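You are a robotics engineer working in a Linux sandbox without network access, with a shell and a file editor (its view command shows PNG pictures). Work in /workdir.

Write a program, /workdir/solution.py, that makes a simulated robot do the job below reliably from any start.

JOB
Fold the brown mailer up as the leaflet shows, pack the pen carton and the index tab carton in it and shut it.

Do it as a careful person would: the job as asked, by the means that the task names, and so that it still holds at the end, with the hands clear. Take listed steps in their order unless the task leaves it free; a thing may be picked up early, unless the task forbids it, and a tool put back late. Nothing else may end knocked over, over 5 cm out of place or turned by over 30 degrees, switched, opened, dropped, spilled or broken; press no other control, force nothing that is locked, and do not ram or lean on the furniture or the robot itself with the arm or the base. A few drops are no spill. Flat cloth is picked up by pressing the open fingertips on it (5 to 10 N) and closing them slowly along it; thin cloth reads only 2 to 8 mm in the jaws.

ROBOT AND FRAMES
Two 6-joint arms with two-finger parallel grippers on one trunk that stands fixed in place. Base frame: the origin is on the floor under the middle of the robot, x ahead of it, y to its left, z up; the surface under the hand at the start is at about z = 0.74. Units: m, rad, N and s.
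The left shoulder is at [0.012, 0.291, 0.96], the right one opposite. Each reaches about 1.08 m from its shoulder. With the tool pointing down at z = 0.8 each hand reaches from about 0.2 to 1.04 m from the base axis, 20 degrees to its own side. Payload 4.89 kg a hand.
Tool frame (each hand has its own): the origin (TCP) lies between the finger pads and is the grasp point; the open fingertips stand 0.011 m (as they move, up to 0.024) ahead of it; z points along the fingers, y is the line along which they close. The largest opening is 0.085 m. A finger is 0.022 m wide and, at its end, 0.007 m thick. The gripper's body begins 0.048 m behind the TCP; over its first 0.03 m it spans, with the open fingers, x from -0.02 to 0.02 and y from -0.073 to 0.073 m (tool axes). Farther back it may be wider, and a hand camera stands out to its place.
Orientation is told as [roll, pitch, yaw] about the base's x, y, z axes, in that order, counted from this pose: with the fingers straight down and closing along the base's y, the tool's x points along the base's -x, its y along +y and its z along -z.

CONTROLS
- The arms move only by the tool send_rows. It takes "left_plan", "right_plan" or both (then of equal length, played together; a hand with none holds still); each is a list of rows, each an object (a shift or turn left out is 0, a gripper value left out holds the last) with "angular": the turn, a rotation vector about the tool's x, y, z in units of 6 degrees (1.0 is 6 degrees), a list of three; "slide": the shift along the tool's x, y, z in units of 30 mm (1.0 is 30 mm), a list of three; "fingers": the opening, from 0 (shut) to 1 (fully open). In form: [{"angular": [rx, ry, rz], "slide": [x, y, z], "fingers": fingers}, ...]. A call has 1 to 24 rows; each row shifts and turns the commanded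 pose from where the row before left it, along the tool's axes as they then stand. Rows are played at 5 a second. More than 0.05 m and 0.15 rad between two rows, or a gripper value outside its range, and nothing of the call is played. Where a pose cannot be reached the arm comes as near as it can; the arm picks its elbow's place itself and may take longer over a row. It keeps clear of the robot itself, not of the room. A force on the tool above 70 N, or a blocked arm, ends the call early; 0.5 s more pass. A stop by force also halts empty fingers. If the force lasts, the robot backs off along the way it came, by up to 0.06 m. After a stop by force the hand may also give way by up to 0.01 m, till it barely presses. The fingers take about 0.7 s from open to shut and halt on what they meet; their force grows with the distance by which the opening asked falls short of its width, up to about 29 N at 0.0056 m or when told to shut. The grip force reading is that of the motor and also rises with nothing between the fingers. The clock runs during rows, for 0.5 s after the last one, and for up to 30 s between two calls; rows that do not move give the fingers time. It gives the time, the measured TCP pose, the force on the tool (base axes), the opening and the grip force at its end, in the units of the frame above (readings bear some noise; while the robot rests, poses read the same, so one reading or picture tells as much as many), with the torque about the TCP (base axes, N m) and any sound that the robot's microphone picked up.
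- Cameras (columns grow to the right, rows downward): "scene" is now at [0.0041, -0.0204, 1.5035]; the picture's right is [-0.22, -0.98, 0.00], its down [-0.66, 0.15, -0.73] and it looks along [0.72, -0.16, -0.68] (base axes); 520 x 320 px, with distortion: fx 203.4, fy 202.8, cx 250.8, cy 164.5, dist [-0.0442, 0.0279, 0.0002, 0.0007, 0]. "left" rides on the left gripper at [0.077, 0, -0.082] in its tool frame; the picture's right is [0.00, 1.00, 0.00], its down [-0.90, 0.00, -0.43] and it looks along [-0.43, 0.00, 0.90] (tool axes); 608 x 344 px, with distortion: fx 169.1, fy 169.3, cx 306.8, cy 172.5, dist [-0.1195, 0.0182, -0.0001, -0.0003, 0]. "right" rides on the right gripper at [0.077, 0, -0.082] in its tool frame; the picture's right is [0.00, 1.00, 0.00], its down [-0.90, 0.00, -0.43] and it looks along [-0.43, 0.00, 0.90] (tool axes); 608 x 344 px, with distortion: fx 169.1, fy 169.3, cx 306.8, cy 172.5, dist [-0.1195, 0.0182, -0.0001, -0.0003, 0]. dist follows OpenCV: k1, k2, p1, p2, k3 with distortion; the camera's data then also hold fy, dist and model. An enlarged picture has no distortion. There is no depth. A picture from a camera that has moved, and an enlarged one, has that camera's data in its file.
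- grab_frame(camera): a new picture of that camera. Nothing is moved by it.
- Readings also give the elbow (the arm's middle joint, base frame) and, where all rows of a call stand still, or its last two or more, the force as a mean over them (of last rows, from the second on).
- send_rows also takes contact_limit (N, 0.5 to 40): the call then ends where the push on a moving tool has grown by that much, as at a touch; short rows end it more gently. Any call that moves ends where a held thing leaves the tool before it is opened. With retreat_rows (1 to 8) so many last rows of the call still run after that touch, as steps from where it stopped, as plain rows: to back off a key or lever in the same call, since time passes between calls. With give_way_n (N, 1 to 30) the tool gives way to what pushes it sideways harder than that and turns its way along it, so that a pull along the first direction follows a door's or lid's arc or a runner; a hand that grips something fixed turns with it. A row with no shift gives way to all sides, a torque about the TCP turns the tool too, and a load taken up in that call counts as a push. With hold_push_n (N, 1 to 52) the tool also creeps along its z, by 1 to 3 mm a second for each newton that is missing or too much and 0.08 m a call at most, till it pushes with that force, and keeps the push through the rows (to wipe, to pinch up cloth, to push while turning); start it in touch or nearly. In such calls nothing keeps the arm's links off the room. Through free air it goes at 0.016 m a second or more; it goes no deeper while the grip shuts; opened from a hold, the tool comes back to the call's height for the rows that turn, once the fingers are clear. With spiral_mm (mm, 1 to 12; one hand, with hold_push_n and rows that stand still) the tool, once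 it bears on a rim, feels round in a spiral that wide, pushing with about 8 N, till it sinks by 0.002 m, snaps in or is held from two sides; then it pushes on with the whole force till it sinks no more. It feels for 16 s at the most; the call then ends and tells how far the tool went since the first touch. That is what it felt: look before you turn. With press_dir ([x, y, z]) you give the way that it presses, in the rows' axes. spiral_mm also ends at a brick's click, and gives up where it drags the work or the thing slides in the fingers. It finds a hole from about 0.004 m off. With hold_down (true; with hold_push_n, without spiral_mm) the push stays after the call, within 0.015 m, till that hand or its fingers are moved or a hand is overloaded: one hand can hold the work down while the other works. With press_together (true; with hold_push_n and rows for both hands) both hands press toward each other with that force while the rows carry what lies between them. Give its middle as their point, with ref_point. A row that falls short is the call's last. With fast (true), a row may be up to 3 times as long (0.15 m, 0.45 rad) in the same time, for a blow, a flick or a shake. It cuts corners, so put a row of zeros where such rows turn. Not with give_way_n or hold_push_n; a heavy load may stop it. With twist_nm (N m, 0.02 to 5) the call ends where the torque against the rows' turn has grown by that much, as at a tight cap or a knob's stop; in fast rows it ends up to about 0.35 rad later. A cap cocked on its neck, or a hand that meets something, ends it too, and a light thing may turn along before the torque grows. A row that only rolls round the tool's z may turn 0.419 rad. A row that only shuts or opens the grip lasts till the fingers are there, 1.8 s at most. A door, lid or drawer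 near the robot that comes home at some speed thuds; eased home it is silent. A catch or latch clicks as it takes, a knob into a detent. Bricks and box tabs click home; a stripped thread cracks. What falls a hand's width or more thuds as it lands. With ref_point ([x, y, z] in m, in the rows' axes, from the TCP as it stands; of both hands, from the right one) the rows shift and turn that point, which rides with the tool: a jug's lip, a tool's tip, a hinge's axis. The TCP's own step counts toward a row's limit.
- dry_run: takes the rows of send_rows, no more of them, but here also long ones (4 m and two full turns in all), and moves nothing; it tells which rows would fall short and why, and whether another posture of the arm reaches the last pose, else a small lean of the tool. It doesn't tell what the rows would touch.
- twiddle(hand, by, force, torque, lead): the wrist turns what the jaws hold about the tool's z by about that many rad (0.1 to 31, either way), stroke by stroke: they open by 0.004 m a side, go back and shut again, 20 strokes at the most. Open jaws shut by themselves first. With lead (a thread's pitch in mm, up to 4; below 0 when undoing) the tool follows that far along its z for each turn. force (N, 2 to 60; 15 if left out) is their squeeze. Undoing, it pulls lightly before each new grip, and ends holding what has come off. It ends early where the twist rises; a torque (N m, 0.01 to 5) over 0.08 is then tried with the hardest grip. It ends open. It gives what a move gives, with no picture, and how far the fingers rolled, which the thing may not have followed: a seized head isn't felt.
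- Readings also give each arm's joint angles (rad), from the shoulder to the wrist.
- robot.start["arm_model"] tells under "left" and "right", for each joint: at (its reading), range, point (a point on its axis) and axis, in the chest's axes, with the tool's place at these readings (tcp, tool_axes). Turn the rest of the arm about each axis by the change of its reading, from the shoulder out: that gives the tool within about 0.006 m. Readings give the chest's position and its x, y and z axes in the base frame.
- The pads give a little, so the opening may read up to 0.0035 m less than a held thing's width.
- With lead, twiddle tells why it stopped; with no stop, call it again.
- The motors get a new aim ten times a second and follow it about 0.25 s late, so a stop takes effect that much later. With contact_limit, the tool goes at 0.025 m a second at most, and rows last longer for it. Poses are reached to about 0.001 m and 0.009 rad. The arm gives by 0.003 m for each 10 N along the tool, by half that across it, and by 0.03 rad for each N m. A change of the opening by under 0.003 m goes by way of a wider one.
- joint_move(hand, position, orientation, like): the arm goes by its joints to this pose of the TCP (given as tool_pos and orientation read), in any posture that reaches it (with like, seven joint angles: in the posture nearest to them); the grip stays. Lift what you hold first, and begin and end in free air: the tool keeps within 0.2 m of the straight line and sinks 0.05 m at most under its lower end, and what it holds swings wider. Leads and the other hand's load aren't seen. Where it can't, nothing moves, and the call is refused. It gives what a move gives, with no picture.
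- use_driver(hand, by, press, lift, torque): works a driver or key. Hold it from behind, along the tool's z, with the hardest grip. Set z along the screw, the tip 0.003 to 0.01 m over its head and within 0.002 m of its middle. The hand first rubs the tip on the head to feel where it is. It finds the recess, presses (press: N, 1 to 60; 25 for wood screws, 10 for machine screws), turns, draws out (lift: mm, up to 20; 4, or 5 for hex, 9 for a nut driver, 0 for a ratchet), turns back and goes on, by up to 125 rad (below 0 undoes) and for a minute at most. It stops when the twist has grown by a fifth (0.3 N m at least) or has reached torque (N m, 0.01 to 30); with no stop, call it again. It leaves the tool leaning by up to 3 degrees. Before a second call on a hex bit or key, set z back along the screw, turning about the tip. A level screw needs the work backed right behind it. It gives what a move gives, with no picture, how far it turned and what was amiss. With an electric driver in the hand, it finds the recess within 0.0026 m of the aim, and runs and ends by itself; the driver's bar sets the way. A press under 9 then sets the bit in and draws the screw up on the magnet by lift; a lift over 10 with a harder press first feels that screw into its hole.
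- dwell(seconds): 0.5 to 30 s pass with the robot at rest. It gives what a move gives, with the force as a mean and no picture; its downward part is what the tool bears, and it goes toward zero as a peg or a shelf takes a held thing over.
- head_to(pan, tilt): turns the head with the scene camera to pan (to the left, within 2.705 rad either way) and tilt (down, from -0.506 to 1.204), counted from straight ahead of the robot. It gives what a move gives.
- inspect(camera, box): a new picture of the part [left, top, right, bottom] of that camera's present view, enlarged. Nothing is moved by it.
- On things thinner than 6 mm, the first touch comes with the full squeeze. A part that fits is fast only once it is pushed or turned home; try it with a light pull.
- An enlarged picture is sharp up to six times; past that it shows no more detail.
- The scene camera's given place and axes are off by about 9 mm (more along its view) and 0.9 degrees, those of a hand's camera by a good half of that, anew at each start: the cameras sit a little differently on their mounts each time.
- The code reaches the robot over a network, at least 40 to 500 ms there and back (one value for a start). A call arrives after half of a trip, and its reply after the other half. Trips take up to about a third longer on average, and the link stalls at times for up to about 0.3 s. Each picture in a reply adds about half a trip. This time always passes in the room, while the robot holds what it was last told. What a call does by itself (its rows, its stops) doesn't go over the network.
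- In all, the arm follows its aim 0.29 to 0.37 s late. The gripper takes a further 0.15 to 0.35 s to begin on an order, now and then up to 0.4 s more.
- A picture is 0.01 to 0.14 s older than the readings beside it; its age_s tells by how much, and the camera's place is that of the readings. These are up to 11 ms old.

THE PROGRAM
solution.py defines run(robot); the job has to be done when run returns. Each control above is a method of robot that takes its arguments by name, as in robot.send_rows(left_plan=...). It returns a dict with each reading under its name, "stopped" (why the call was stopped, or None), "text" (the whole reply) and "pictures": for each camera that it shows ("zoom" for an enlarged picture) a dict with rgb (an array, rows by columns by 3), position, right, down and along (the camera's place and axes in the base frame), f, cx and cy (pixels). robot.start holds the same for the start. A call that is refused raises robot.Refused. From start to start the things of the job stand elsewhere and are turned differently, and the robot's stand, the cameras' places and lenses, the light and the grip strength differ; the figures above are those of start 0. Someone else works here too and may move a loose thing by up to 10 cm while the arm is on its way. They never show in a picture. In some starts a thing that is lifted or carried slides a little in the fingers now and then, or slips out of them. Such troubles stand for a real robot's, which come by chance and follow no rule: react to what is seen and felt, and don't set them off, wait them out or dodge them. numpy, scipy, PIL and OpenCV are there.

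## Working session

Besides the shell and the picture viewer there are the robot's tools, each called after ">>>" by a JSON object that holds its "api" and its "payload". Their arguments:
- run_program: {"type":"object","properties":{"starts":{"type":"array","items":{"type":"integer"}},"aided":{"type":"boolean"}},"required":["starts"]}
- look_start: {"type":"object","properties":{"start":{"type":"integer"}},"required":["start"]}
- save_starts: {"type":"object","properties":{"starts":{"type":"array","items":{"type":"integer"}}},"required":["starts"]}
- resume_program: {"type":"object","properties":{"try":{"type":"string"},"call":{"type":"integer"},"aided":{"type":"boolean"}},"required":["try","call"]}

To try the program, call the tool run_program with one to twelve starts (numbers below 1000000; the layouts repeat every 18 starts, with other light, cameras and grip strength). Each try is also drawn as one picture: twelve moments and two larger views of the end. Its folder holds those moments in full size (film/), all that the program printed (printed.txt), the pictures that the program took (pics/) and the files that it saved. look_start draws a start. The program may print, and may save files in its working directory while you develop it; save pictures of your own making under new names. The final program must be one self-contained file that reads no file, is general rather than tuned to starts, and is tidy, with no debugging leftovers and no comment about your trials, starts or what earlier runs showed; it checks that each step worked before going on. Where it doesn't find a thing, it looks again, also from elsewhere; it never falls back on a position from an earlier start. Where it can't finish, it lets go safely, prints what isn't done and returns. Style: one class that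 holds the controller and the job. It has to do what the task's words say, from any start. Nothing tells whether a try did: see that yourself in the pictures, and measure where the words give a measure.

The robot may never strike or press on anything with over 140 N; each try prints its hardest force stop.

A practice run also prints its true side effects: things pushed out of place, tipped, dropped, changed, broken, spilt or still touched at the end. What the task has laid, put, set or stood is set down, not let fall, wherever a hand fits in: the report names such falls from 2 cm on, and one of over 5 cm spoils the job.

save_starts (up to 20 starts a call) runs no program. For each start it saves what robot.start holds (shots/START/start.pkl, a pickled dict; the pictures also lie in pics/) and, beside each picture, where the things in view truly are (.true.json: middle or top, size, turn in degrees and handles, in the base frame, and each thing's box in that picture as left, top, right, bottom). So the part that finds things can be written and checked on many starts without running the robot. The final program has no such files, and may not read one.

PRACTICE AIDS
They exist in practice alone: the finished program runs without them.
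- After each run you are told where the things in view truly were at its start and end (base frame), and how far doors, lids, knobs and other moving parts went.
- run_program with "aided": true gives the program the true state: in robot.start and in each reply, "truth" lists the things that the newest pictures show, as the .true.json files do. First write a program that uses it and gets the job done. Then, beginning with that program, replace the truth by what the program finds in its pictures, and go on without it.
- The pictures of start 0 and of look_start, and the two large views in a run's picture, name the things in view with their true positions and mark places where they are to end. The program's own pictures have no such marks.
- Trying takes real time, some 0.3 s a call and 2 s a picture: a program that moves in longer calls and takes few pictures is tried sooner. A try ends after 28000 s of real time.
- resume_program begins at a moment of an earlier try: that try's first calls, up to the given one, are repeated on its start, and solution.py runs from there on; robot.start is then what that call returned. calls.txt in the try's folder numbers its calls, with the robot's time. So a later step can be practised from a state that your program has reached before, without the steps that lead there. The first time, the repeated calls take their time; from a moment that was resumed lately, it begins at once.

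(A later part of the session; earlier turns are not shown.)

```bash
cd /workdir && sed -n 1,420p src/d_job.py
```

```text
    # ------------------------------------------------------------------------ making room

    def room(self, *things):
        """The distance of each cell of the map from the clutter and from these things."""
        taken = [footprint(thing, self.state[thing]) for thing in things]
        return distances_to(np.any([self.clutter, *taken], axis=0))

    def station(self, step):
        inset, leeway, reach, yaw = STATIONS[step]
        x = self.edge + inset
        least_y = shoulder(LEFT)[1] - np.sqrt(reach ** 2 - (x - shoulder(LEFT)[0]) ** 2)
        return {"x": x, "y": max(self.right_end + leeway, least_y), "yaw": yaw}

    def next_shove(self, state):
        """The states through which to bring the flat mailer nearer to the table's edge.

        Also gives the fingertip's poses if that is a push on its rim, which turns it.
        """
        goal = self.station("pinching")
        turn = wrap(goal["yaw"] - state["yaw"])
        shift = np.array([goal["x"] - state["x"], goal["y"] - state["y"], 0])
        if abs(turn) > 14 and "back" not in state:
            shift, push = self.best_push(state, turn, balance_point(goal) + [40, 0, 0])
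            if not shift.any():
                return push
        elif abs(shift[0]) < 13 and -60 < shift[1] < 20:
            return [], None
        shift = shift * min(1, 120 / np.linalg.norm(shift))
        return [moved(state, share * shift) for share in np.linspace(0, 1, 5)], None

    def best_push(self, state, turn, target):
        """A push that turns the mailer safely, and the shift that the mailer needs before it."""
        room, choices = self.room(PENS, TABS), []
        places = table_grid([110, 150, 190], [260, 320, 380]) + [self.edge, self.right_end, 0]
        for shift in [np.zeros(3), *(places.reshape(-1, 3) - balance_point(state))]:
            spare = 15 + 12 * shift.any()
            for contact, most in product(PUSH_SPOTS, (60, 30)):
                angle = np.clip(turn, -most, most)
                states, fingers = turning_push(moved(state, shift), contact, angle)
                tips = np.array([pose.tcp for pose in fingers])
                reach = min(reach_to_spare(RIGHT, shifted(pose, 60 * UP)) for pose in fingers[::2])
                leeway = min(reach, tips[:, 0].min() - self.edge, on_map(room, tips).min() - 25,
                             *[balance_point(step)[0] - self.edge - 60 for step in states[2::2]])
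                brushing = max(0, 10 - on_map(room, rims(MAILER, states[-1])[0]).min())
                cost = (50 * max(0, spare - leeway) + 25 * brushing - 4 * abs(angle)
                        + 80 * shift.any() + np.linalg.norm(shift) / 2
                        + np.linalg.norm(balance_point(states[-1]) - target))
                choices.append((cost, shift, (states, fingers)))
        return min(choices, key=lambda choice: choice[0])[1:]

    def clear_the_way(self):
        """Put the cartons aside where the mailer will pass over their places."""
        way = [self.state[MAILER]]
        while len(way) < 80 and (states := self.next_shove(way[-1])[0]):
            way += states
        way += [self.station(RIGHT) | {"yaw": yaw} for yaw in (-106, -95, -84)]
        swept = distances_to(np.any([footprint(MAILER, state) for state in way], axis=0)) < 12
        for carton in CARTON_SIZE:
            if np.any(swept & footprint(carton, self.state[carton])):
                self.insist(f"the {carton} is still in the way", self.park, carton, swept)

    def free_spot(self, carton, taken, turns):
        """The nearest place for a carton that is clear of taken cells and handy to reach."""
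        other = TABS if carton == PENS else PENS
        taken = taken | footprint(other, self.state[other], 12) | (MAP_X < self.edge + 15)[:, None]
        spots = table_grid(MAP_X[::2], MAP_Y[MAP_Y > self.right_end + 490][::2]).reshape(-1, 3)
        cramped = np.maximum(0, 115 - on_map(self.room(), spots))
        far = np.maximum(0, np.linalg.norm((spots - shoulder(RIGHT))[:, :2], axis=1) - HANDY_REACH)
        cost = np.linalg.norm(spots - self.middle(carton), axis=1) + cramped ** 2 + far ** 2
        choices = []
        for turn in turns:
            yaw = self.state[carton]["yaw"] + turn
            rim = spots[:, None] + rims(carton, {"x": 0, "y": 0, "yaw": yaw})[0]
            near = np.maximum(0, 12 - on_map(distances_to(taken), rim)).sum(axis=1)
            best = np.argmin(cost + 5 * near)
            choices.append((cost[best] + 5 * near[best] + abs(turn) / 3, *spots[best, :2], yaw))
        return dict(zip(("x", "y", "yaw"), min(choices)[1:]))

    def bring_to_edge(self):
        """Slide the flat mailer till its front wall overhangs, where a hand can pinch it."""
        for _ in range(20):
            self.locate(MAILER)
            states, fingers = self.next_shove(self.state[MAILER])
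            if not states:
                return
            if fingers:
                self.move(RIGHT, *self.over(RIGHT, shifted(fingers[0], 12 * UP), 85),
                          *slowly(6, *fingers[:2]), *slowly(14, *fingers[2:]),
                          shifted(fingers[-1], 60 * UP))
                self.state[MAILER] = states[-1]
            else:
                balance = BALANCE * cos(states[0].get("back", 0))
                self.drag(MAILER, self.spot(*balance + CARD * UP), states[-1])
        raise RuntimeError("the mailer won't slide to the table's edge")

    def drag(self, thing, spot, goal):
        """Draw a thing toward a goal with a fingertip pressed on a spot; it slips a little."""
        shift = np.array([goal["x"], goal["y"], 0]) - self.middle(thing) * [1, 1, 0]
        heading = heading_of(spot - shoulder(RIGHT))
        for lean in (0, 12, 24, 36):
            start = tips_at(spot, leaning(heading, lean, heading), edge=np.sign(lean))
            if reach_to_spare(RIGHT, shifted(start, 50 * UP)) > 15:
                break
        end = shifted(start, 1.2 * shift - 2.5 * UP)
        self.move(RIGHT, *self.over(RIGHT, shifted(start, 10 * UP), 85),
                  *slowly(5, shifted(start, -2.5 * UP)), *slowly(12, end), shifted(end, 60 * UP))
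        self.state[thing] = moved(self.state[thing], 0.9 * shift)

    # ------------------------------------------------------------------------ the cartons

    def grasp_of(self, carton, across):
        """The best grasp of a carton's width, or `across` its length, and its leeway."""
        state, width = self.state[carton], CARTON_SIZE[carton][not across]
        hindered = "back" in self.state[MAILER] and not self.is_inside(carton)
        room = self.room(MAILER) if hindered else self.room()
        choices = []
        for roll in wrap(state["yaw"] + 90 * across + np.array([0, 180])):
            pose = tips_at(np.array([state["x"], state["y"], TABLE + GRASP_HEIGHT]),
                           leaning(0, 0, roll), width)._replace(gap=min(FULL_GAP, width + 18))
            body = pose.tcp + np.array([[0, 50, 0], [0, -50, 0], [75, 0, 0]]) @ pose.axes.T
            leeway = min(on_map(room, body).min() - 30, 155 - abs(roll), 25 - abs(roll - 25) / 20,
                         reach_to_spare(RIGHT, shifted(pose, 80 * UP)) - 10)
            choices.append((pose, leeway))
        return max(choices, key=lambda choice: choice[1])

    def pick(self, carton, across):
        """Take a carton from the table in the right hand, without lifting it yet."""
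        for _ in range(10):
            grasp, leeway = self.grasp_of(carton, across)
            if leeway < 0:
                self.locate(carton)
                goal = self.free_spot(carton, footprint(MAILER, self.state[MAILER]), [0])
                self.drag(carton, self.middle(carton) + UP * CARTON_HEIGHT / 2, goal)
                self.locate(carton)
                continue
            self.move(RIGHT, *self.over(RIGHT, shifted(grasp, 45 * UP), 90))
            if self.locate(carton) > 12:
                continue
            grasp, _ = self.grasp_of(carton, across)
            self.move(RIGHT, shifted(grasp, 18 * UP))
            if self.move(RIGHT, *slowly(5, grasp), wary=True, contact_limit=8):
                if abs(self.grip(RIGHT, 0) - CARTON_SIZE[carton][not across]) < 5:
                    return
                self.grip(RIGHT, grasp.gap)
            self.move(RIGHT, shifted(grasp, 45 * UP))
            self.locate(carton)
        raise RuntimeError(f"the {carton} can't be picked up")

    def park(self, carton, taken):
        self.pick(carton, across=False)
        held, goal = self.aim[RIGHT], self.free_spot(carton, taken, range(-90, 90, 30))
        roll = lean_and_roll(held.axes)[2] + goal["yaw"] - self.state[carton]["yaw"]
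        down = Pose(np.array([goal["x"], goal["y"], held.tcp[2] + 0.5]),
                    leaning(0, 0, 25 + wrap(roll - 25, 180)), 0)
        way = self.over(RIGHT, shifted(down, 10 * UP), held.tcp[2] - TABLE + 30)
        if self.move(RIGHT, *slowly(30, *way), wary=True):
            self.move(RIGHT, *slowly(4, down), wary=True, contact_limit=5)
            self.state[carton] = goal
        self.grip(RIGHT, CARTON_SIZE[carton][1] + 18)
        self.move(RIGHT, self.drawn_back(RIGHT, 60))
        self.locate(carton)
        return np.linalg.norm((self.middle(carton) - down.tcp)[:2]) < 20

    def over_tray(self):
        return self.tips((0, -30, 105), -UP, FRONT)

    def look_into_tray(self, carton):
        self.locate(MAILER, LID_DOUBT)
        if not self.recognise(carton, self.last_views):
            self.locate(carton)

    def in_tray(self, carton):
        """The X and Y of a carton's middle."""
        origin, axes = frames(MAILER, self.state[MAILER])["base"]
        return (self.middle(carton) - origin) @ axes[:, :2]

    def is_inside(self, carton):
        return all(abs(self.in_tray(carton)) + np.divide(CARTON_SIZE[carton], 2) < INSIDE + 4)

    def slot(self, carton, back=0):
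        """The pose in which the right hand lets a carton go in the tray."""
        if carton == TABS:
            y = (self.in_tray(PENS)[1] - CARTON_SIZE[PENS][1] / 2 - INSIDE[1]) / 2
            pose = self.tips((0, y, CARD + GRASP_HEIGHT), -UP, FRONT, CARTON_SIZE[TABS][0],
                             back=back)
        else:
            # Only when leaning forward does the gripper fit between the front wall and the lid.
            pose = self.tips((0, 16, 21), (0, sin(14), -cos(14)), (1, 0, 0), CARTON_SIZE[PENS][1],
                             back=back)
        return pose._replace(gap=0)

    def in_hand(self, carton):
        """The state of a carton that lies in the right hand as it was gripped for packing."""
        pose, across = self.measured(RIGHT), carton == TABS
        ahead = tips_ahead(CARTON_SIZE[carton][not across]) + GRASP_HEIGHT - CARTON_HEIGHT / 2
        x, y, z = pose.tcp + ahead * pose.axes[:, 2]
        axes = Rotation.from_matrix(pose.axes @ FINGERS_DOWN @ turned(UP * 90 * across))
        return dict(zip(("roll", "pitch", "yaw"), axes.as_euler("xyz", degrees=True)),
                    x=x, y=y, z=z - TABLE - CARTON_HEIGHT / 2)

    def holds_carton(self):
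        return self.measured(RIGHT).gap > 30

    def lower(self, carton):
        """See how far a carton has slid in the jaws and lower it; False if it catches on a rim."""
        self.locate(MAILER, LID_DOUBT)
        if not self.holds_carton():
            return True
        self.state[carton] = self.in_hand(carton)
        gripped, down = self.middle(carton), self.slot(carton)
        self.recognise(carton, self.last_views, {"z": 3, "roll": 4, "pitch": 4}, span=0)
        sideways, _, along = down.axes.T
        down = shifted(down, sideways * (sideways @ (gripped - self.middle(carton))))
        above, near = shifted(down, -LIFT * along), shifted(down, -25 * along)
        self.move(RIGHT, above, near, *slowly(8, down), wary=True, contact_limit=6)
        if not self.holds_carton():
            return True
        if self.measured(RIGHT).tcp[2] > down.tcp[2] + 12:
            return not self.move(RIGHT, above, wary=True)
        if carton == TABS:
            # Against the pen carton, it leaves room for the tuck flap behind the front wall.
            snug = shifted(self.aim[RIGHT], self.direction(0, 7, 1))
            self.move(RIGHT, *slowly(3, snug), wary=True)
        return True

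    def pack(self, carton):
        """Lay the pen carton along the back wall, or the index tab carton in front of it."""
        across, way = carton == TABS, [self.slot(carton, LIFT)]
        if not self.is_inside(carton):
            way.insert(0, shifted(way[0], self.direction(-240, 0, 0)))
            outlook = way[0]._replace(gap=FULL_GAP, axes=FINGERS_DOWN)
            self.move(RIGHT, *self.over(RIGHT, outlook, 120))
            self.locate(carton)
        self.pick(carton, across)
        if self.move(RIGHT, *slowly(30, self.drawn_back(RIGHT, 35), *way), wary=True):
            self.insist(f"the {carton} won't go in", self.lower, carton)
        slipped = not self.holds_carton()
        self.state[carton] = self.in_hand(carton) | {"z": CARD, "roll": 0, "pitch": 0}
        self.grip(RIGHT, CARTON_SIZE[carton][not across] + 5)
        self.move(RIGHT, *slowly(15, self.drawn_back(RIGHT, 90)))
        self.look_into_tray(carton)
        if not self.is_inside(carton):
            self.state[carton]["z"] = 0
            return False
        return not (slipped and carton == TABS and self.in_tray(TABS)[1] < -15)

    def push_pens_back(self):
        def finger(y, z, lean=6):
            return self.tips((0, y, z), (0, -sin(lean), -cos(lean)), FRONT, edge=-1)

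        x, y = self.in_tray(PENS)
        start = max(y - 34, -29)
        self.move(RIGHT, finger(start + 8, 90), *slowly(25, finger(start, 29)))
        if self.move(RIGHT, *slowly(5, finger(start, 9)), wary=True, contact_limit=6):
            self.move(RIGHT, *slowly(5, finger(8, 9, 0), finger(8, 9, 0), finger(-3, 9, 0)))
            x, y, _ = self.spot(x, INSIDE[1] - CARTON_SIZE[PENS][1] / 2, 0)
            self.state[PENS] |= {"x": x, "y": y}
        self.move(RIGHT, self.over_tray())
        self.look_into_tray(PENS)
        return self.in_tray(PENS)[1] > 25

    # ------------------------------------------------------------------------ poses at the mailer

    def direction(self, *local):
        return turned(UP * self.state[MAILER]["yaw"]) @ local

    def spot(self, *local):
        return self.middle(MAILER) - UP * CARD / 2 + self.direction(*local)

    def tips(self, point, along, camera, gap=0, **which):
        """A pose given in the mailer's frame: see `tips_at` and `tool_axes`."""
        axes = tool_axes(self.direction(*along), self.direction(*camera))
        return tips_at(self.spot(*point), axes, gap, **which)

    def tips_on(self, name, point, along, camera, gap=0, folds=None, **which):
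        """A pose given in a panel's frame, as it would lie with some other folds."""
        origin, axes = frames(MAILER, self.state[MAILER] | (folds or {}))[name]
        return tips_at(origin + axes @ point, axes @ tool_axes(along, camera), gap, **which)

    def from_side(self, side, x, y, z, tilt=45, lean=0, gap=0, **which):
        """A pose of a hand that tilts in from its side and leans back from the front."""
        along = (-side * sin(tilt) * cos(lean), sin(lean), -cos(tilt) * cos(lean))
        return self.tips((side * x, y, z), along, FRONT, gap, **which)

    def watching(self, side):
        return self.from_side(side, 200, 0, 130)

    def carry(self, side, goal):
        """Slide the mailer over the table with the hand that holds it."""
        held, start = self.aim[side], self.spot(0, 0, 0)
        shift = np.array([goal["x"], goal["y"], TABLE]) - start
        turn = wrap(goal["yaw"] - self.state[MAILER]["yaw"])
        count = int(max(abs(turn) / 6, np.linalg.norm(shift) / 20)) + 1
        way = []
        for share in np.arange(1, count + 1) / count:
            swing = turned(UP * turn * share)
            tcp = start + share * shift + swing @ (held.tcp - start)
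            way.append(Pose(tcp, swing @ held.axes, 0))
        self.move(side, *way)
        self.state[MAILER] |= goal

    # ------------------------------------------------------------------------ front and back wall

    def pinch(self, fold=0, gap=0, back=0):
        """The pose of the left hand that has the front wall, at a fold, between its jaws."""
        return self.tips_on("front", (-40, -26, 0), (sin(36), cos(36), 0), (1, 0, 0), gap,
                            {"front": fold}, back=back)

    def before_front_wall(self, rise=0):
        return shifted(self.pinch(gap=36, back=75), rise * UP)

    def take_front_wall(self):
        """Pinch the flat front wall in the left hand and draw the mailer to its station."""
        folds = LID_DOUBT if "back" in self.state[MAILER] else None
        self.move(LEFT, self.before_front_wall())
        if self.locate(MAILER, folds) > 15:
            self.move(LEFT, shifted(self.aim[LEFT], [-30, 50, 200]), ASIDE)
            self.bring_to_edge()
            self.get_ready_to_pinch()
            return False
        self.move(LEFT, *slowly(20, self.pinch(gap=36, back=1)), self.pinch(gap=36))
        if 1.5 < self.grip(LEFT, 0) < 5:
            self.move(LEFT, self.pinch())
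            self.carry(LEFT, self.station(RIGHT))
            self.locate(MAILER, folds)
            if np.linalg.norm(self.pinch().tcp - self.aim[LEFT].tcp) < 9:
                return True
        self.grip(LEFT, 36)
        self.move(LEFT, self.drawn_back(LEFT, 75))
        return False

    def get_ready_to_pinch(self):
        self.move_both({LEFT: [shifted(self.before_front_wall(), [-30, 50, 200])],
                        RIGHT: self.over(RIGHT, self.watching(RIGHT), 100)})

    def lid_finger(self, x, y, z, tilt=56, lean=0):
        along = (-sin(tilt), -cos(tilt) * sin(lean), -cos(tilt) * cos(lean))
        return self.tips((x, y, z), along, (-1, 0, 0), edge=1)

    def behind_back_wall(self, folds, style=None):
        """The right finger lifts the tuck flap first, then slides down behind the back wall.

        Before it slides it leans away, so that its linkage can't catch on the card's edge.
        """
        stages, *tables = np.transpose([
            # fold, X, out from the hinge, off the card, tilt, lean
            (40, 60, 186, 11, 56, 0),
            (60, 62, 180, 9, 48, 35),
            (72, 63, 140, 13, 42, 46),
            (82, 58, 112, 13, 28, 47),
            (102, 30, 50, 8, 20, 24),
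            (135, 30, 50, 8, 20, 0)])
        poses = []
        for fold in folds:
            x, out, off, *posture = (np.interp(style or fold, stages, table) for table in tables)
            poses.append(self.lid_finger(x, 54 + out * cos(fold) + off * sin(fold),
                                         1.5 + out * sin(fold) - off * cos(fold), *posture))
        return slowly(25, *poses)

    def break_back_crease(self):
        """Lift the base while the back wall is held flat, so that only this crease gives.

        It is bent so far that the lid's crease, after that, is much the stiffer of the two.
        """
        def on_back_wall(z):
            return self.lid_finger(30, 80, z, tilt=20, lean=28)

        def lifted(*folds):
            hinge = self.spot(0, 53.9, CARD / 2)
            swings = [turned(self.direction(-fold, 0, 0)) for fold in folds]
            return [Pose(hinge + swing @ (held.tcp - hinge), swing @ held.axes, 0)
                    for swing in swings]

        held = self.aim[LEFT]
        self.move(RIGHT, *self.over(RIGHT, on_back_wall(25), 90), *slowly(5, on_back_wall(5)))
        self.move(LEFT, *lifted(*range(11, 84, 8)))
        self.wait(4)
        self.move(LEFT, *lifted(*range(74, 49, -8)))
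        self.move(RIGHT, on_back_wall(40), self.lid_finger(150, 200, 140))
        self.move(LEFT, *lifted(*range(42, -1, -7)))
        self.state[MAILER] |= {"back": 40, "lid": 0}

    def slip_finger_under_lid(self):
        """Put the right finger under the tuck flap, which stands up at the returned slope."""
        self.move(RIGHT, self.lid_finger(150, 200, 140))
        self.state[MAILER]["roll"] = 0
        seen = self.look(MAILER, {"back": 10, "roll": 2}, span=0)
        slope = self.state[MAILER]["back"] + self.state[MAILER].pop("roll")
        self.check(seen and slope > 24, "the lid doesn't stand off the table")
        under = self.behind_back_wall([slope - 4])[0]
        self.move(RIGHT, shifted(under, self.direction(45, 0, 0)), under)
        self.grip(LEFT, 36)
        self.move(LEFT, self.before_front_wall())
        return slope

    def crease_back_wall(self):
        """Card springs back by some 60 degrees, so the wall is pressed far past the upright."""
        def holder(y, z):
            return self.tips((-10, y, z), (0, sin(76), -cos(76)), FRONT, 44, edge=1)

        self.get_ready_to_pinch()
        self.insist("the front wall can't be pinched", self.take_front_wall)
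        if self.state[MAILER].get("back", 0) < 30:
            self.break_back_crease()
        slope = self.slip_finger_under_lid()
        self.move(LEFT, self.before_front_wall(50), holder(-100, 40), holder(-17, 12),
                  *slowly(4, holder(-17, -7)))
        self.check(self.force(LEFT) > 6, "the left hand doesn't bear on the base")
        self.move(RIGHT, *self.behind_back_wall(np.linspace(slope + 2, 132, 20)))
        self.move(RIGHT, *self.behind_back_wall(range(135, 154, 3)))
        self.wait(15)
        way = self.behind_back_wall((145, 135, 125)) + self.behind_back_wall((115, 105, 97), 110)
        self.move(RIGHT, *way, shifted(way[-1], self.direction(0, 45, 5)),
                  shifted(way[-1], self.direction(140, 60, 40)))
        self.move_both({LEFT: [holder(-17, 15), holder(-150, 45), self.before_front_wall(45)],
                        RIGHT: [self.from_side(RIGHT, 190, 90, 70, 52)]})
        self.state[MAILER] |= {"back": 86, "lid": 0}
        self.locate(MAILER, {"back": 12, "lid": 5})
        self.confirm(*[{"back": back, "lid": lid}
                       for back, lid in product(range(0, 61, 15), (0, 40, 80))])
```

```bash
cd /workdir && sed -n 420,745p src/d_job.py
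```

```text
                       for back, lid in product(range(0, 61, 15), (0, 40, 80))])
        self.check(self.state[MAILER]["lid"] < 25, "the lid has folded instead of the back wall")
        return self.state[MAILER]["back"] > 75

    def raise_back_wall(self):
        self.insist("the back wall doesn't stand", self.crease_back_wall)

    def raise_front_wall(self):
        """Crease the front wall, as far as the lid leaves room, and keep holding it upright."""
        self.insist("the front wall can't be pinched", self.take_front_wall)
        self.move(LEFT, *[self.pinch(fold) for fold in range(8, 105, 8)])
        self.wait(8)
        self.move(LEFT, self.pinch(96), self.pinch(89))
        self.state[MAILER]["front"] = 88
        self.check(self.measured(LEFT).gap > 1.5, "the front wall has slipped from the jaws")
        self.track({"front": 3})

    # ------------------------------------------------------------------------ the side walls

    def fold_ear(self, side, wall):
        back = wall == "back"
        lean, way = self.state[MAILER][wall], 1 if back else -1

        def finger(fold, off=0):
            radius = np.interp(fold, [-30, 0, 60], [44, 38, 30])
            off += 1.5 + 4.6 * sin(fold) + 11 * abs(cos(fold))
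            inward = radius * sin(fold) - off * cos(fold)
            return self.from_side(side, 90 + radius * cos(fold) + off * sin(fold),
                                  way * (53.9 + 17 * cos(lean) - inward * sin(lean)),
                                  1.5 + 17 * sin(lean) + inward * cos(lean),
                                  52, np.clip(fold / 15, 0, 8) * back)

        self.move(side, shifted(finger(-30, 6), self.direction(side * 40, 10, 10)), finger(-30, 6),
                  *map(finger, np.linspace(-15, 168 if back else 158, 14)))
        self.wait(4 if back else 2)
        self.move(side, *map(finger, (135, 115, 95, 75)),
                  self.from_side(side, 170, way * 15, 30, 52))
        self.state[MAILER][side, wall + " ear"] = 88

    def right_back_wall(self):
        """Nudge the back wall upright; when it leans, its ear stands too high for the side wall."""
        way = [self.from_side(RIGHT, x, y, 32, tilt=55, lean=-8)
               for x, y in [(185, 95), (72, 92), (72, 80), (72, 65), (72, 92), (185, 95)]]
        self.move(RIGHT, *way[:3])
        self.move_both({RIGHT: slowly(5, way[3]) + way[4:]})
        self.state[MAILER]["back"] = 88

    def fold_ears(self, side):
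        """Fold in those ears of a side that still stand out."""
        for wall in ("back", "front"):
            if not self.state[MAILER].get((side, wall + " ear")):
                self.fold_ear(side, wall)
        if side == RIGHT:
            self.right_back_wall()
        self.move(side, self.from_side(side, 190, 77, 45, 52))
        self.track()
        return all([self.confirm({(side, ear): 0}) for ear in ("back ear", "front ear")])

    def roll_side_wall(self, side):
        """Raise the side flap and roll it over the ears, with its two halves between the jaws."""
        def inner_pad(x, z, tilt, y=0, lean=10, gap=44):
            return self.from_side(side, x, y, z, tilt, lean, gap, pad=side)

        def under(x, z):
            return self.tips((side * x, -25, z), (-side * sin(52), 0, -cos(52)), UP, edge=1)

        def rising(fold):
            return inner_pad(93 + 112 * cos(fold) + 9 * sin(fold),
                             1.5 + 112 * sin(fold) - 9 * cos(fold),
                             tilt=np.interp(fold, [20, 90], [54, 35]),
                             y=np.interp(fold, [30, 70], [-25, 0]),
                             gap=np.interp(fold, [30, 60], [0, 44]))

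        def tipping(fold):
            radius = np.interp(fold, [0, 90], [48, 31])
            return inner_pad(91 - radius * sin(fold) + 8 * cos(fold),
                             64 + radius * cos(fold) + 1.5 * sin(fold),
                             np.interp(fold, [0, 90], [35, 25]))

        self.move(side, under(236, 30), under(236, -6), *slowly(15, under(210, -6), under(203, 15)))
        self.move(side, *[rising(fold) for fold in range(30, 91, 10)])
        self.move(side, *slowly(10, *[tipping(fold) for fold in range(15, 91, 15)]))
        inward = [(58, 55, 20), (57, 45, 15), (56, 35, 8), (56, 26, 4), (67.5, 28, 0, 28, 40)]
        self.move(side, *slowly(7, *[inner_pad(*place) for place in inward]))

    def clamp(self, side, z, gap):
        """The pose of a hand astride a side wall."""
        return self.from_side(side, WALL_X, 28, z, 0, 40, gap)

    def press_side_wall_home(self, side):
        """Squeeze the double wall and bear on its top till both its tabs click into the base."""
        self.clicks = 0
        self.move(side, *[self.clamp(side, 22, 9)] * 5)
        self.move(side, *slowly(2, self.clamp(side, 15, 9)))
        self.grip(side, 0)
        for z in (9, 3, *range(-1, -40, -3)):
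            if self.clicks < 2 and self.force(side) < 57:
                self.move(side, *slowly(2, self.clamp(side, z, 0)))
        if self.clicks < 2:
            self.wait(5)
        top = self.measured(side).tcp[2] - self.aim[side].tcp[2]
        self.move(side, *slowly(6, shifted(self.aim[side], (top + 0.5) * UP)))
        return self.clicks >= 2

    def fold_side(self, side):
        self.insist(f"the {NAME[side]} ears don't stay in", self.fold_ears, side)
        self.roll_side_wall(side)
        self.check(self.press_side_wall_home(side), f"the {NAME[side]} wall hasn't clicked home")
        self.state[MAILER] |= locked_side(side)

    def let_go(self, side):
        """Open a hand that holds a wall and take it to where it watches from its side."""
        self.grip(side, 34)
        self.move(side, self.drawn_back(side, 80), self.watching(side))

    def fold_sides(self):
        """Each side is turned to the table's edge, so that a finger gets under its flap."""
        self.fold_side(RIGHT)
        self.let_go(LEFT)
        self.carry(RIGHT, self.station(LEFT))
        self.look(MAILER, LID_DOUBT | {"front": 3})
        self.fold_side(LEFT)
        self.let_go(LEFT)
        self.carry(RIGHT, self.station("packing"))
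        self.grip(RIGHT, 34)
        self.move(RIGHT, self.drawn_back(RIGHT, 80))

    def pack_cartons(self):
        self.move_both({LEFT: [ASIDE], RIGHT: [self.over_tray()._replace(gap=FULL_GAP)]})
        self.locate(MAILER, LID_DOUBT)
        self.insist(f"the {PENS} isn't in the mailer", self.pack, PENS)
        self.insist(f"the {PENS} doesn't lie against the back wall", self.push_pens_back)
        self.insist(f"the {TABS} isn't in the mailer", self.pack, TABS)

    # ------------------------------------------------------------------------ the lid

    def at_lid(self, side, out, ahead, gap):
        """A pose with the front pad `ahead` of the lid, and `out` beyond a wing's hinge."""
        return self.tips_on("lid", (side * (82.5 + out), 68, ahead - gap / 2),
                            (-side * sin(50), -cos(50), 0), FRONT, gap, edge=-1)

    def on_wing(self, side, fold, gap=0, back=0, radius=28):
        """The pose of a hand that has a wing, at a fold, between its jaws."""
        return self.tips_on((side, "wing"), (side * radius, 58, 0), (-side * cos(35), -sin(35), 0),
                            FRONT, gap, {(side, "wing"): fold}, back=back)

    def pinch_wing(self, side):
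        self.move(side, self.on_wing(side, 0, 36, 70))
        self.track()
        self.move(side, self.on_wing(side, 0, 36, 45), *slowly(20, self.on_wing(side, 0, 36)))
        if 1.5 < self.grip(side, 0) < 5:
            return True
        self.grip(side, 36)
        return False

    def crease_wing(self, side):
        """Swing a wing forward and squeeze it flat on the lid; the hand then holds the lid."""
        self.insist(f"the {NAME[side]} wing can't be pinched", self.pinch_wing, side)
        self.move(side, *[self.on_wing(side, fold) for fold in range(8, 97, 8)])
        self.move(side, *[self.on_wing(side, fold) for fold in range(88, 39, -8)])
        self.grip(side, 24)
        self.move(side, self.on_wing(side, 40, 24, 50), self.at_lid(side, 80, 14, 44))
        way = [self.at_lid(side, *place, 44) for place in ((40, 14), (26, 14), (12, 29), (-20, 29))]
        self.move(side, way[0], *slowly(8, *way[1:]))
        for out, ahead, gap in (-28, 22, 30), (-34, 12, 14), (-36, 1.5, 0):
            self.move(side, *slowly(4, self.at_lid(side, out, ahead, gap)) * 3)
        self.check(5 < self.measured(side).gap < 11, f"the {NAME[side]} wing isn't folded")
        self.state[MAILER][side, "wing"] = 172

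    def release_wing(self, side):
        self.move(side, *slowly(3, self.at_lid(side, -30, 38, 56)) * 2)
        self.move(side, *slowly(15, self.at_lid(side, 30, 38, 56)), self.at_lid(side, 60, 38, 56))
        self.state[MAILER][side, "wing"] = 98

    def square_wing(self, side):
        """Set a wing upright on the lid, so that it passes between the wall and the cartons."""
        def astride(back):
            return self.on_wing(side, 89.5, 44, back, radius=38)

        self.move(side, shifted(astride(70), self.direction(side * 70, 0, 0)), astride(50),
                  *slowly(15, astride(0)))
        self.grip(side, 5)
        self.grip(side, 44)
        self.move(side, astride(70))
        self.state[MAILER][side, "wing"] = 91
        self.track({"tuck": 10, (side, "wing"): 8})
        return 85 < self.state[MAILER][side, "wing"] < 98

    def crease_tuck(self):
        """Fold the tuck flap no farther than it must go, for its spring holds the lid shut."""
        def finger(out, ahead, x=45):
            return self.tips_on("lid", (-x, 104.7 + out, ahead), (sin(48), -cos(48), 0), FRONT,
                                edge=1)

        self.move(LEFT, finger(50, -30, 140), finger(36, -30),
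                  *slowly(15, *[finger(*sweep(fold, 40)) for fold in range(0, 111, 11)]))
        self.move(LEFT, *[finger(*sweep(fold, 40)) for fold in (85, 60, 35)], finger(75, 10),
                  finger(75, 60, 160))
        self.state[MAILER]["tuck"] = 52

    def hold_down(self):
        def on_wall(z):
            return self.tips((-89, -10, WALL_HEIGHT + z), (sin(15), 0, -cos(15)), (-1, 0, 0), 50,
                             edge=-1)

        self.move(LEFT, shifted(on_wall(50), self.direction(-40, -60, 0)), on_wall(8),
                  *slowly(4, on_wall(-8.5)))
        self.check(self.force(LEFT) > 7, "the left hand doesn't bear on the wall")

    def take_side_wall(self, side):
        def above():
            return shifted(self.clamp(side, 95, 34), self.direction(0, -50, 0))

        self.move(side, above())
        self.locate(MAILER, LID_DOUBT)
        self.move(side, above())
        if self.move(side, *slowly(10, self.clamp(side, 36, 34)), wary=True, contact_limit=8):
            if 7 < self.grip(side, 0) < 12:
                return True
        self.grip(side, 34)
        return False

    def fold_lid(self):
        self.insist("the right wall can't be gripped", self.take_side_wall, RIGHT)
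        self.carry(RIGHT, self.station("closing"))
        self.move(LEFT, self.watching(LEFT))
        self.insist("the left wall can't be gripped", self.take_side_wall, LEFT)
        self.let_go(RIGHT)
        self.crease_wing(RIGHT)
        self.let_go(LEFT)
        self.crease_wing(LEFT)
        self.release_wing(LEFT)
        self.crease_tuck()
        self.insist("the left wing isn't square", self.square_wing, LEFT)
        self.check(self.confirm({"tuck": 0}) and self.state[MAILER]["tuck"] > 25,
                   "the tuck flap isn't folded")
        self.hold_down()
        self.release_wing(RIGHT)
        self.track({"tuck": 5, (RIGHT, "wing"): 8})
        self.insist("the right wing isn't square", self.square_wing, RIGHT)

    def lead_lid_down(self):
        """Lead the lid with its corner between the jaws; the front one bends the tuck in."""
        back = self.state[MAILER]["back"]
        resting = back + self.state[MAILER]["lid"]

        def lean_at(slope):
            return min(10, slope - 100)

        def on_lid(slope, out, off=0, gap=60):
            wall, lean = np.interp(slope, [resting, 150], [back, 88]), lean_at(slope)
            along = np.array([-sin(42), sin(lean) * cos(42), -cos(lean) * cos(42)])
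            closing = np.array([0, cos(lean), sin(lean)])
            y = 53.9 + 60.8 * cos(wall) + out * cos(slope) + (1.5 + off) * sin(slope)
            z = 1.5 + 60.8 * sin(wall) + out * sin(slope) - (1.5 + off) * cos(slope)
            return self.tips((0, y, z) - closing * gap / 2, along, np.cross(closing, along), gap,
                             edge=-1)

        def on_corner(slope, gap=38):
            tuck = np.interp(slope, [110, 150, 160], [111, 115, 108])
            short = gap * sin(slope + tuck - lean_at(slope)) / -sin(tuck)
            return on_lid(slope, 104.7 + 1.5 * sin(tuck / 2) / cos(tuck / 2) - short, gap=gap)

        if resting < 150:
            arc = [(150, 0, 70), (0, 25, 65), (0, 22, 33), (0, 11, 28), (0, 3, 19), (0, 0, 10),
                   (0, 0, 0)]
            arc = [shifted(on_corner(resting - 3), self.direction(*by)) for by in arc]
            self.move(RIGHT, shifted(self.aim[RIGHT], self.direction(70, 0, 0)), *arc[:3],
                      *slowly(8, *arc[3:]),
                      *slowly(10, *map(on_corner, np.linspace(resting, 160, 11))))
        else:
            self.move(RIGHT, on_lid(164, 75, 60))
        home = [on_lid(slope, 75) for slope in (164, 168, 172, 176, 180, 186)]
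        self.move(RIGHT, *slowly(6, *home))
        self.wait(10)
        self.move(RIGHT, *slowly(4, on_lid(175, 75)), on_lid(175, 75, 60), self.watching(RIGHT))

    def press_lid_shut(self):
        self.lead_lid_down()
        self.move(LEFT, self.drawn_back(LEFT, 60), self.watching(LEFT))
        self.state[MAILER] |= {"back": 90, "lid": 90, "tuck": 90}
        self.wait(5)
        self.locate(MAILER)
        if self.confirm(*[{"lid": fold} for fold in range(82, 0, -8)]):
            return True
        self.hold_down()
        return False

    def shut_lid(self):
        self.insist("the lid doesn't stay down", self.press_lid_shut)

    # ------------------------------------------------------------------------ the whole job

    def make_room(self):
        self.move(LEFT, ASIDE)
        self.clear_the_way()
        self.bring_to_edge()

    def steps(self):
        return [("finding the things", self.survey),
                ("bringing the mailer to the table's edge", self.make_room),
                ("folding the back wall", self.raise_back_wall),
                ("folding the front wall", self.raise_front_wall),
                ("folding the side walls", self.fold_sides),
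                ("packing the cartons", self.pack_cartons),
                ("folding the lid's flaps", self.fold_lid),
                ("shutting the lid", self.shut_lid)]

    def run(self):
        steps = self.steps()
        try:
            while steps:
                steps[0][1]()
                steps.pop(0)
        except (RuntimeError, self.robot.Refused) as trouble:
            self.give_up()
            print(f"Stopped: {trouble}. Not done: {', '.join(name for name, _ in steps)}.")


def run(robot):
    MailerJob(robot).run()
```

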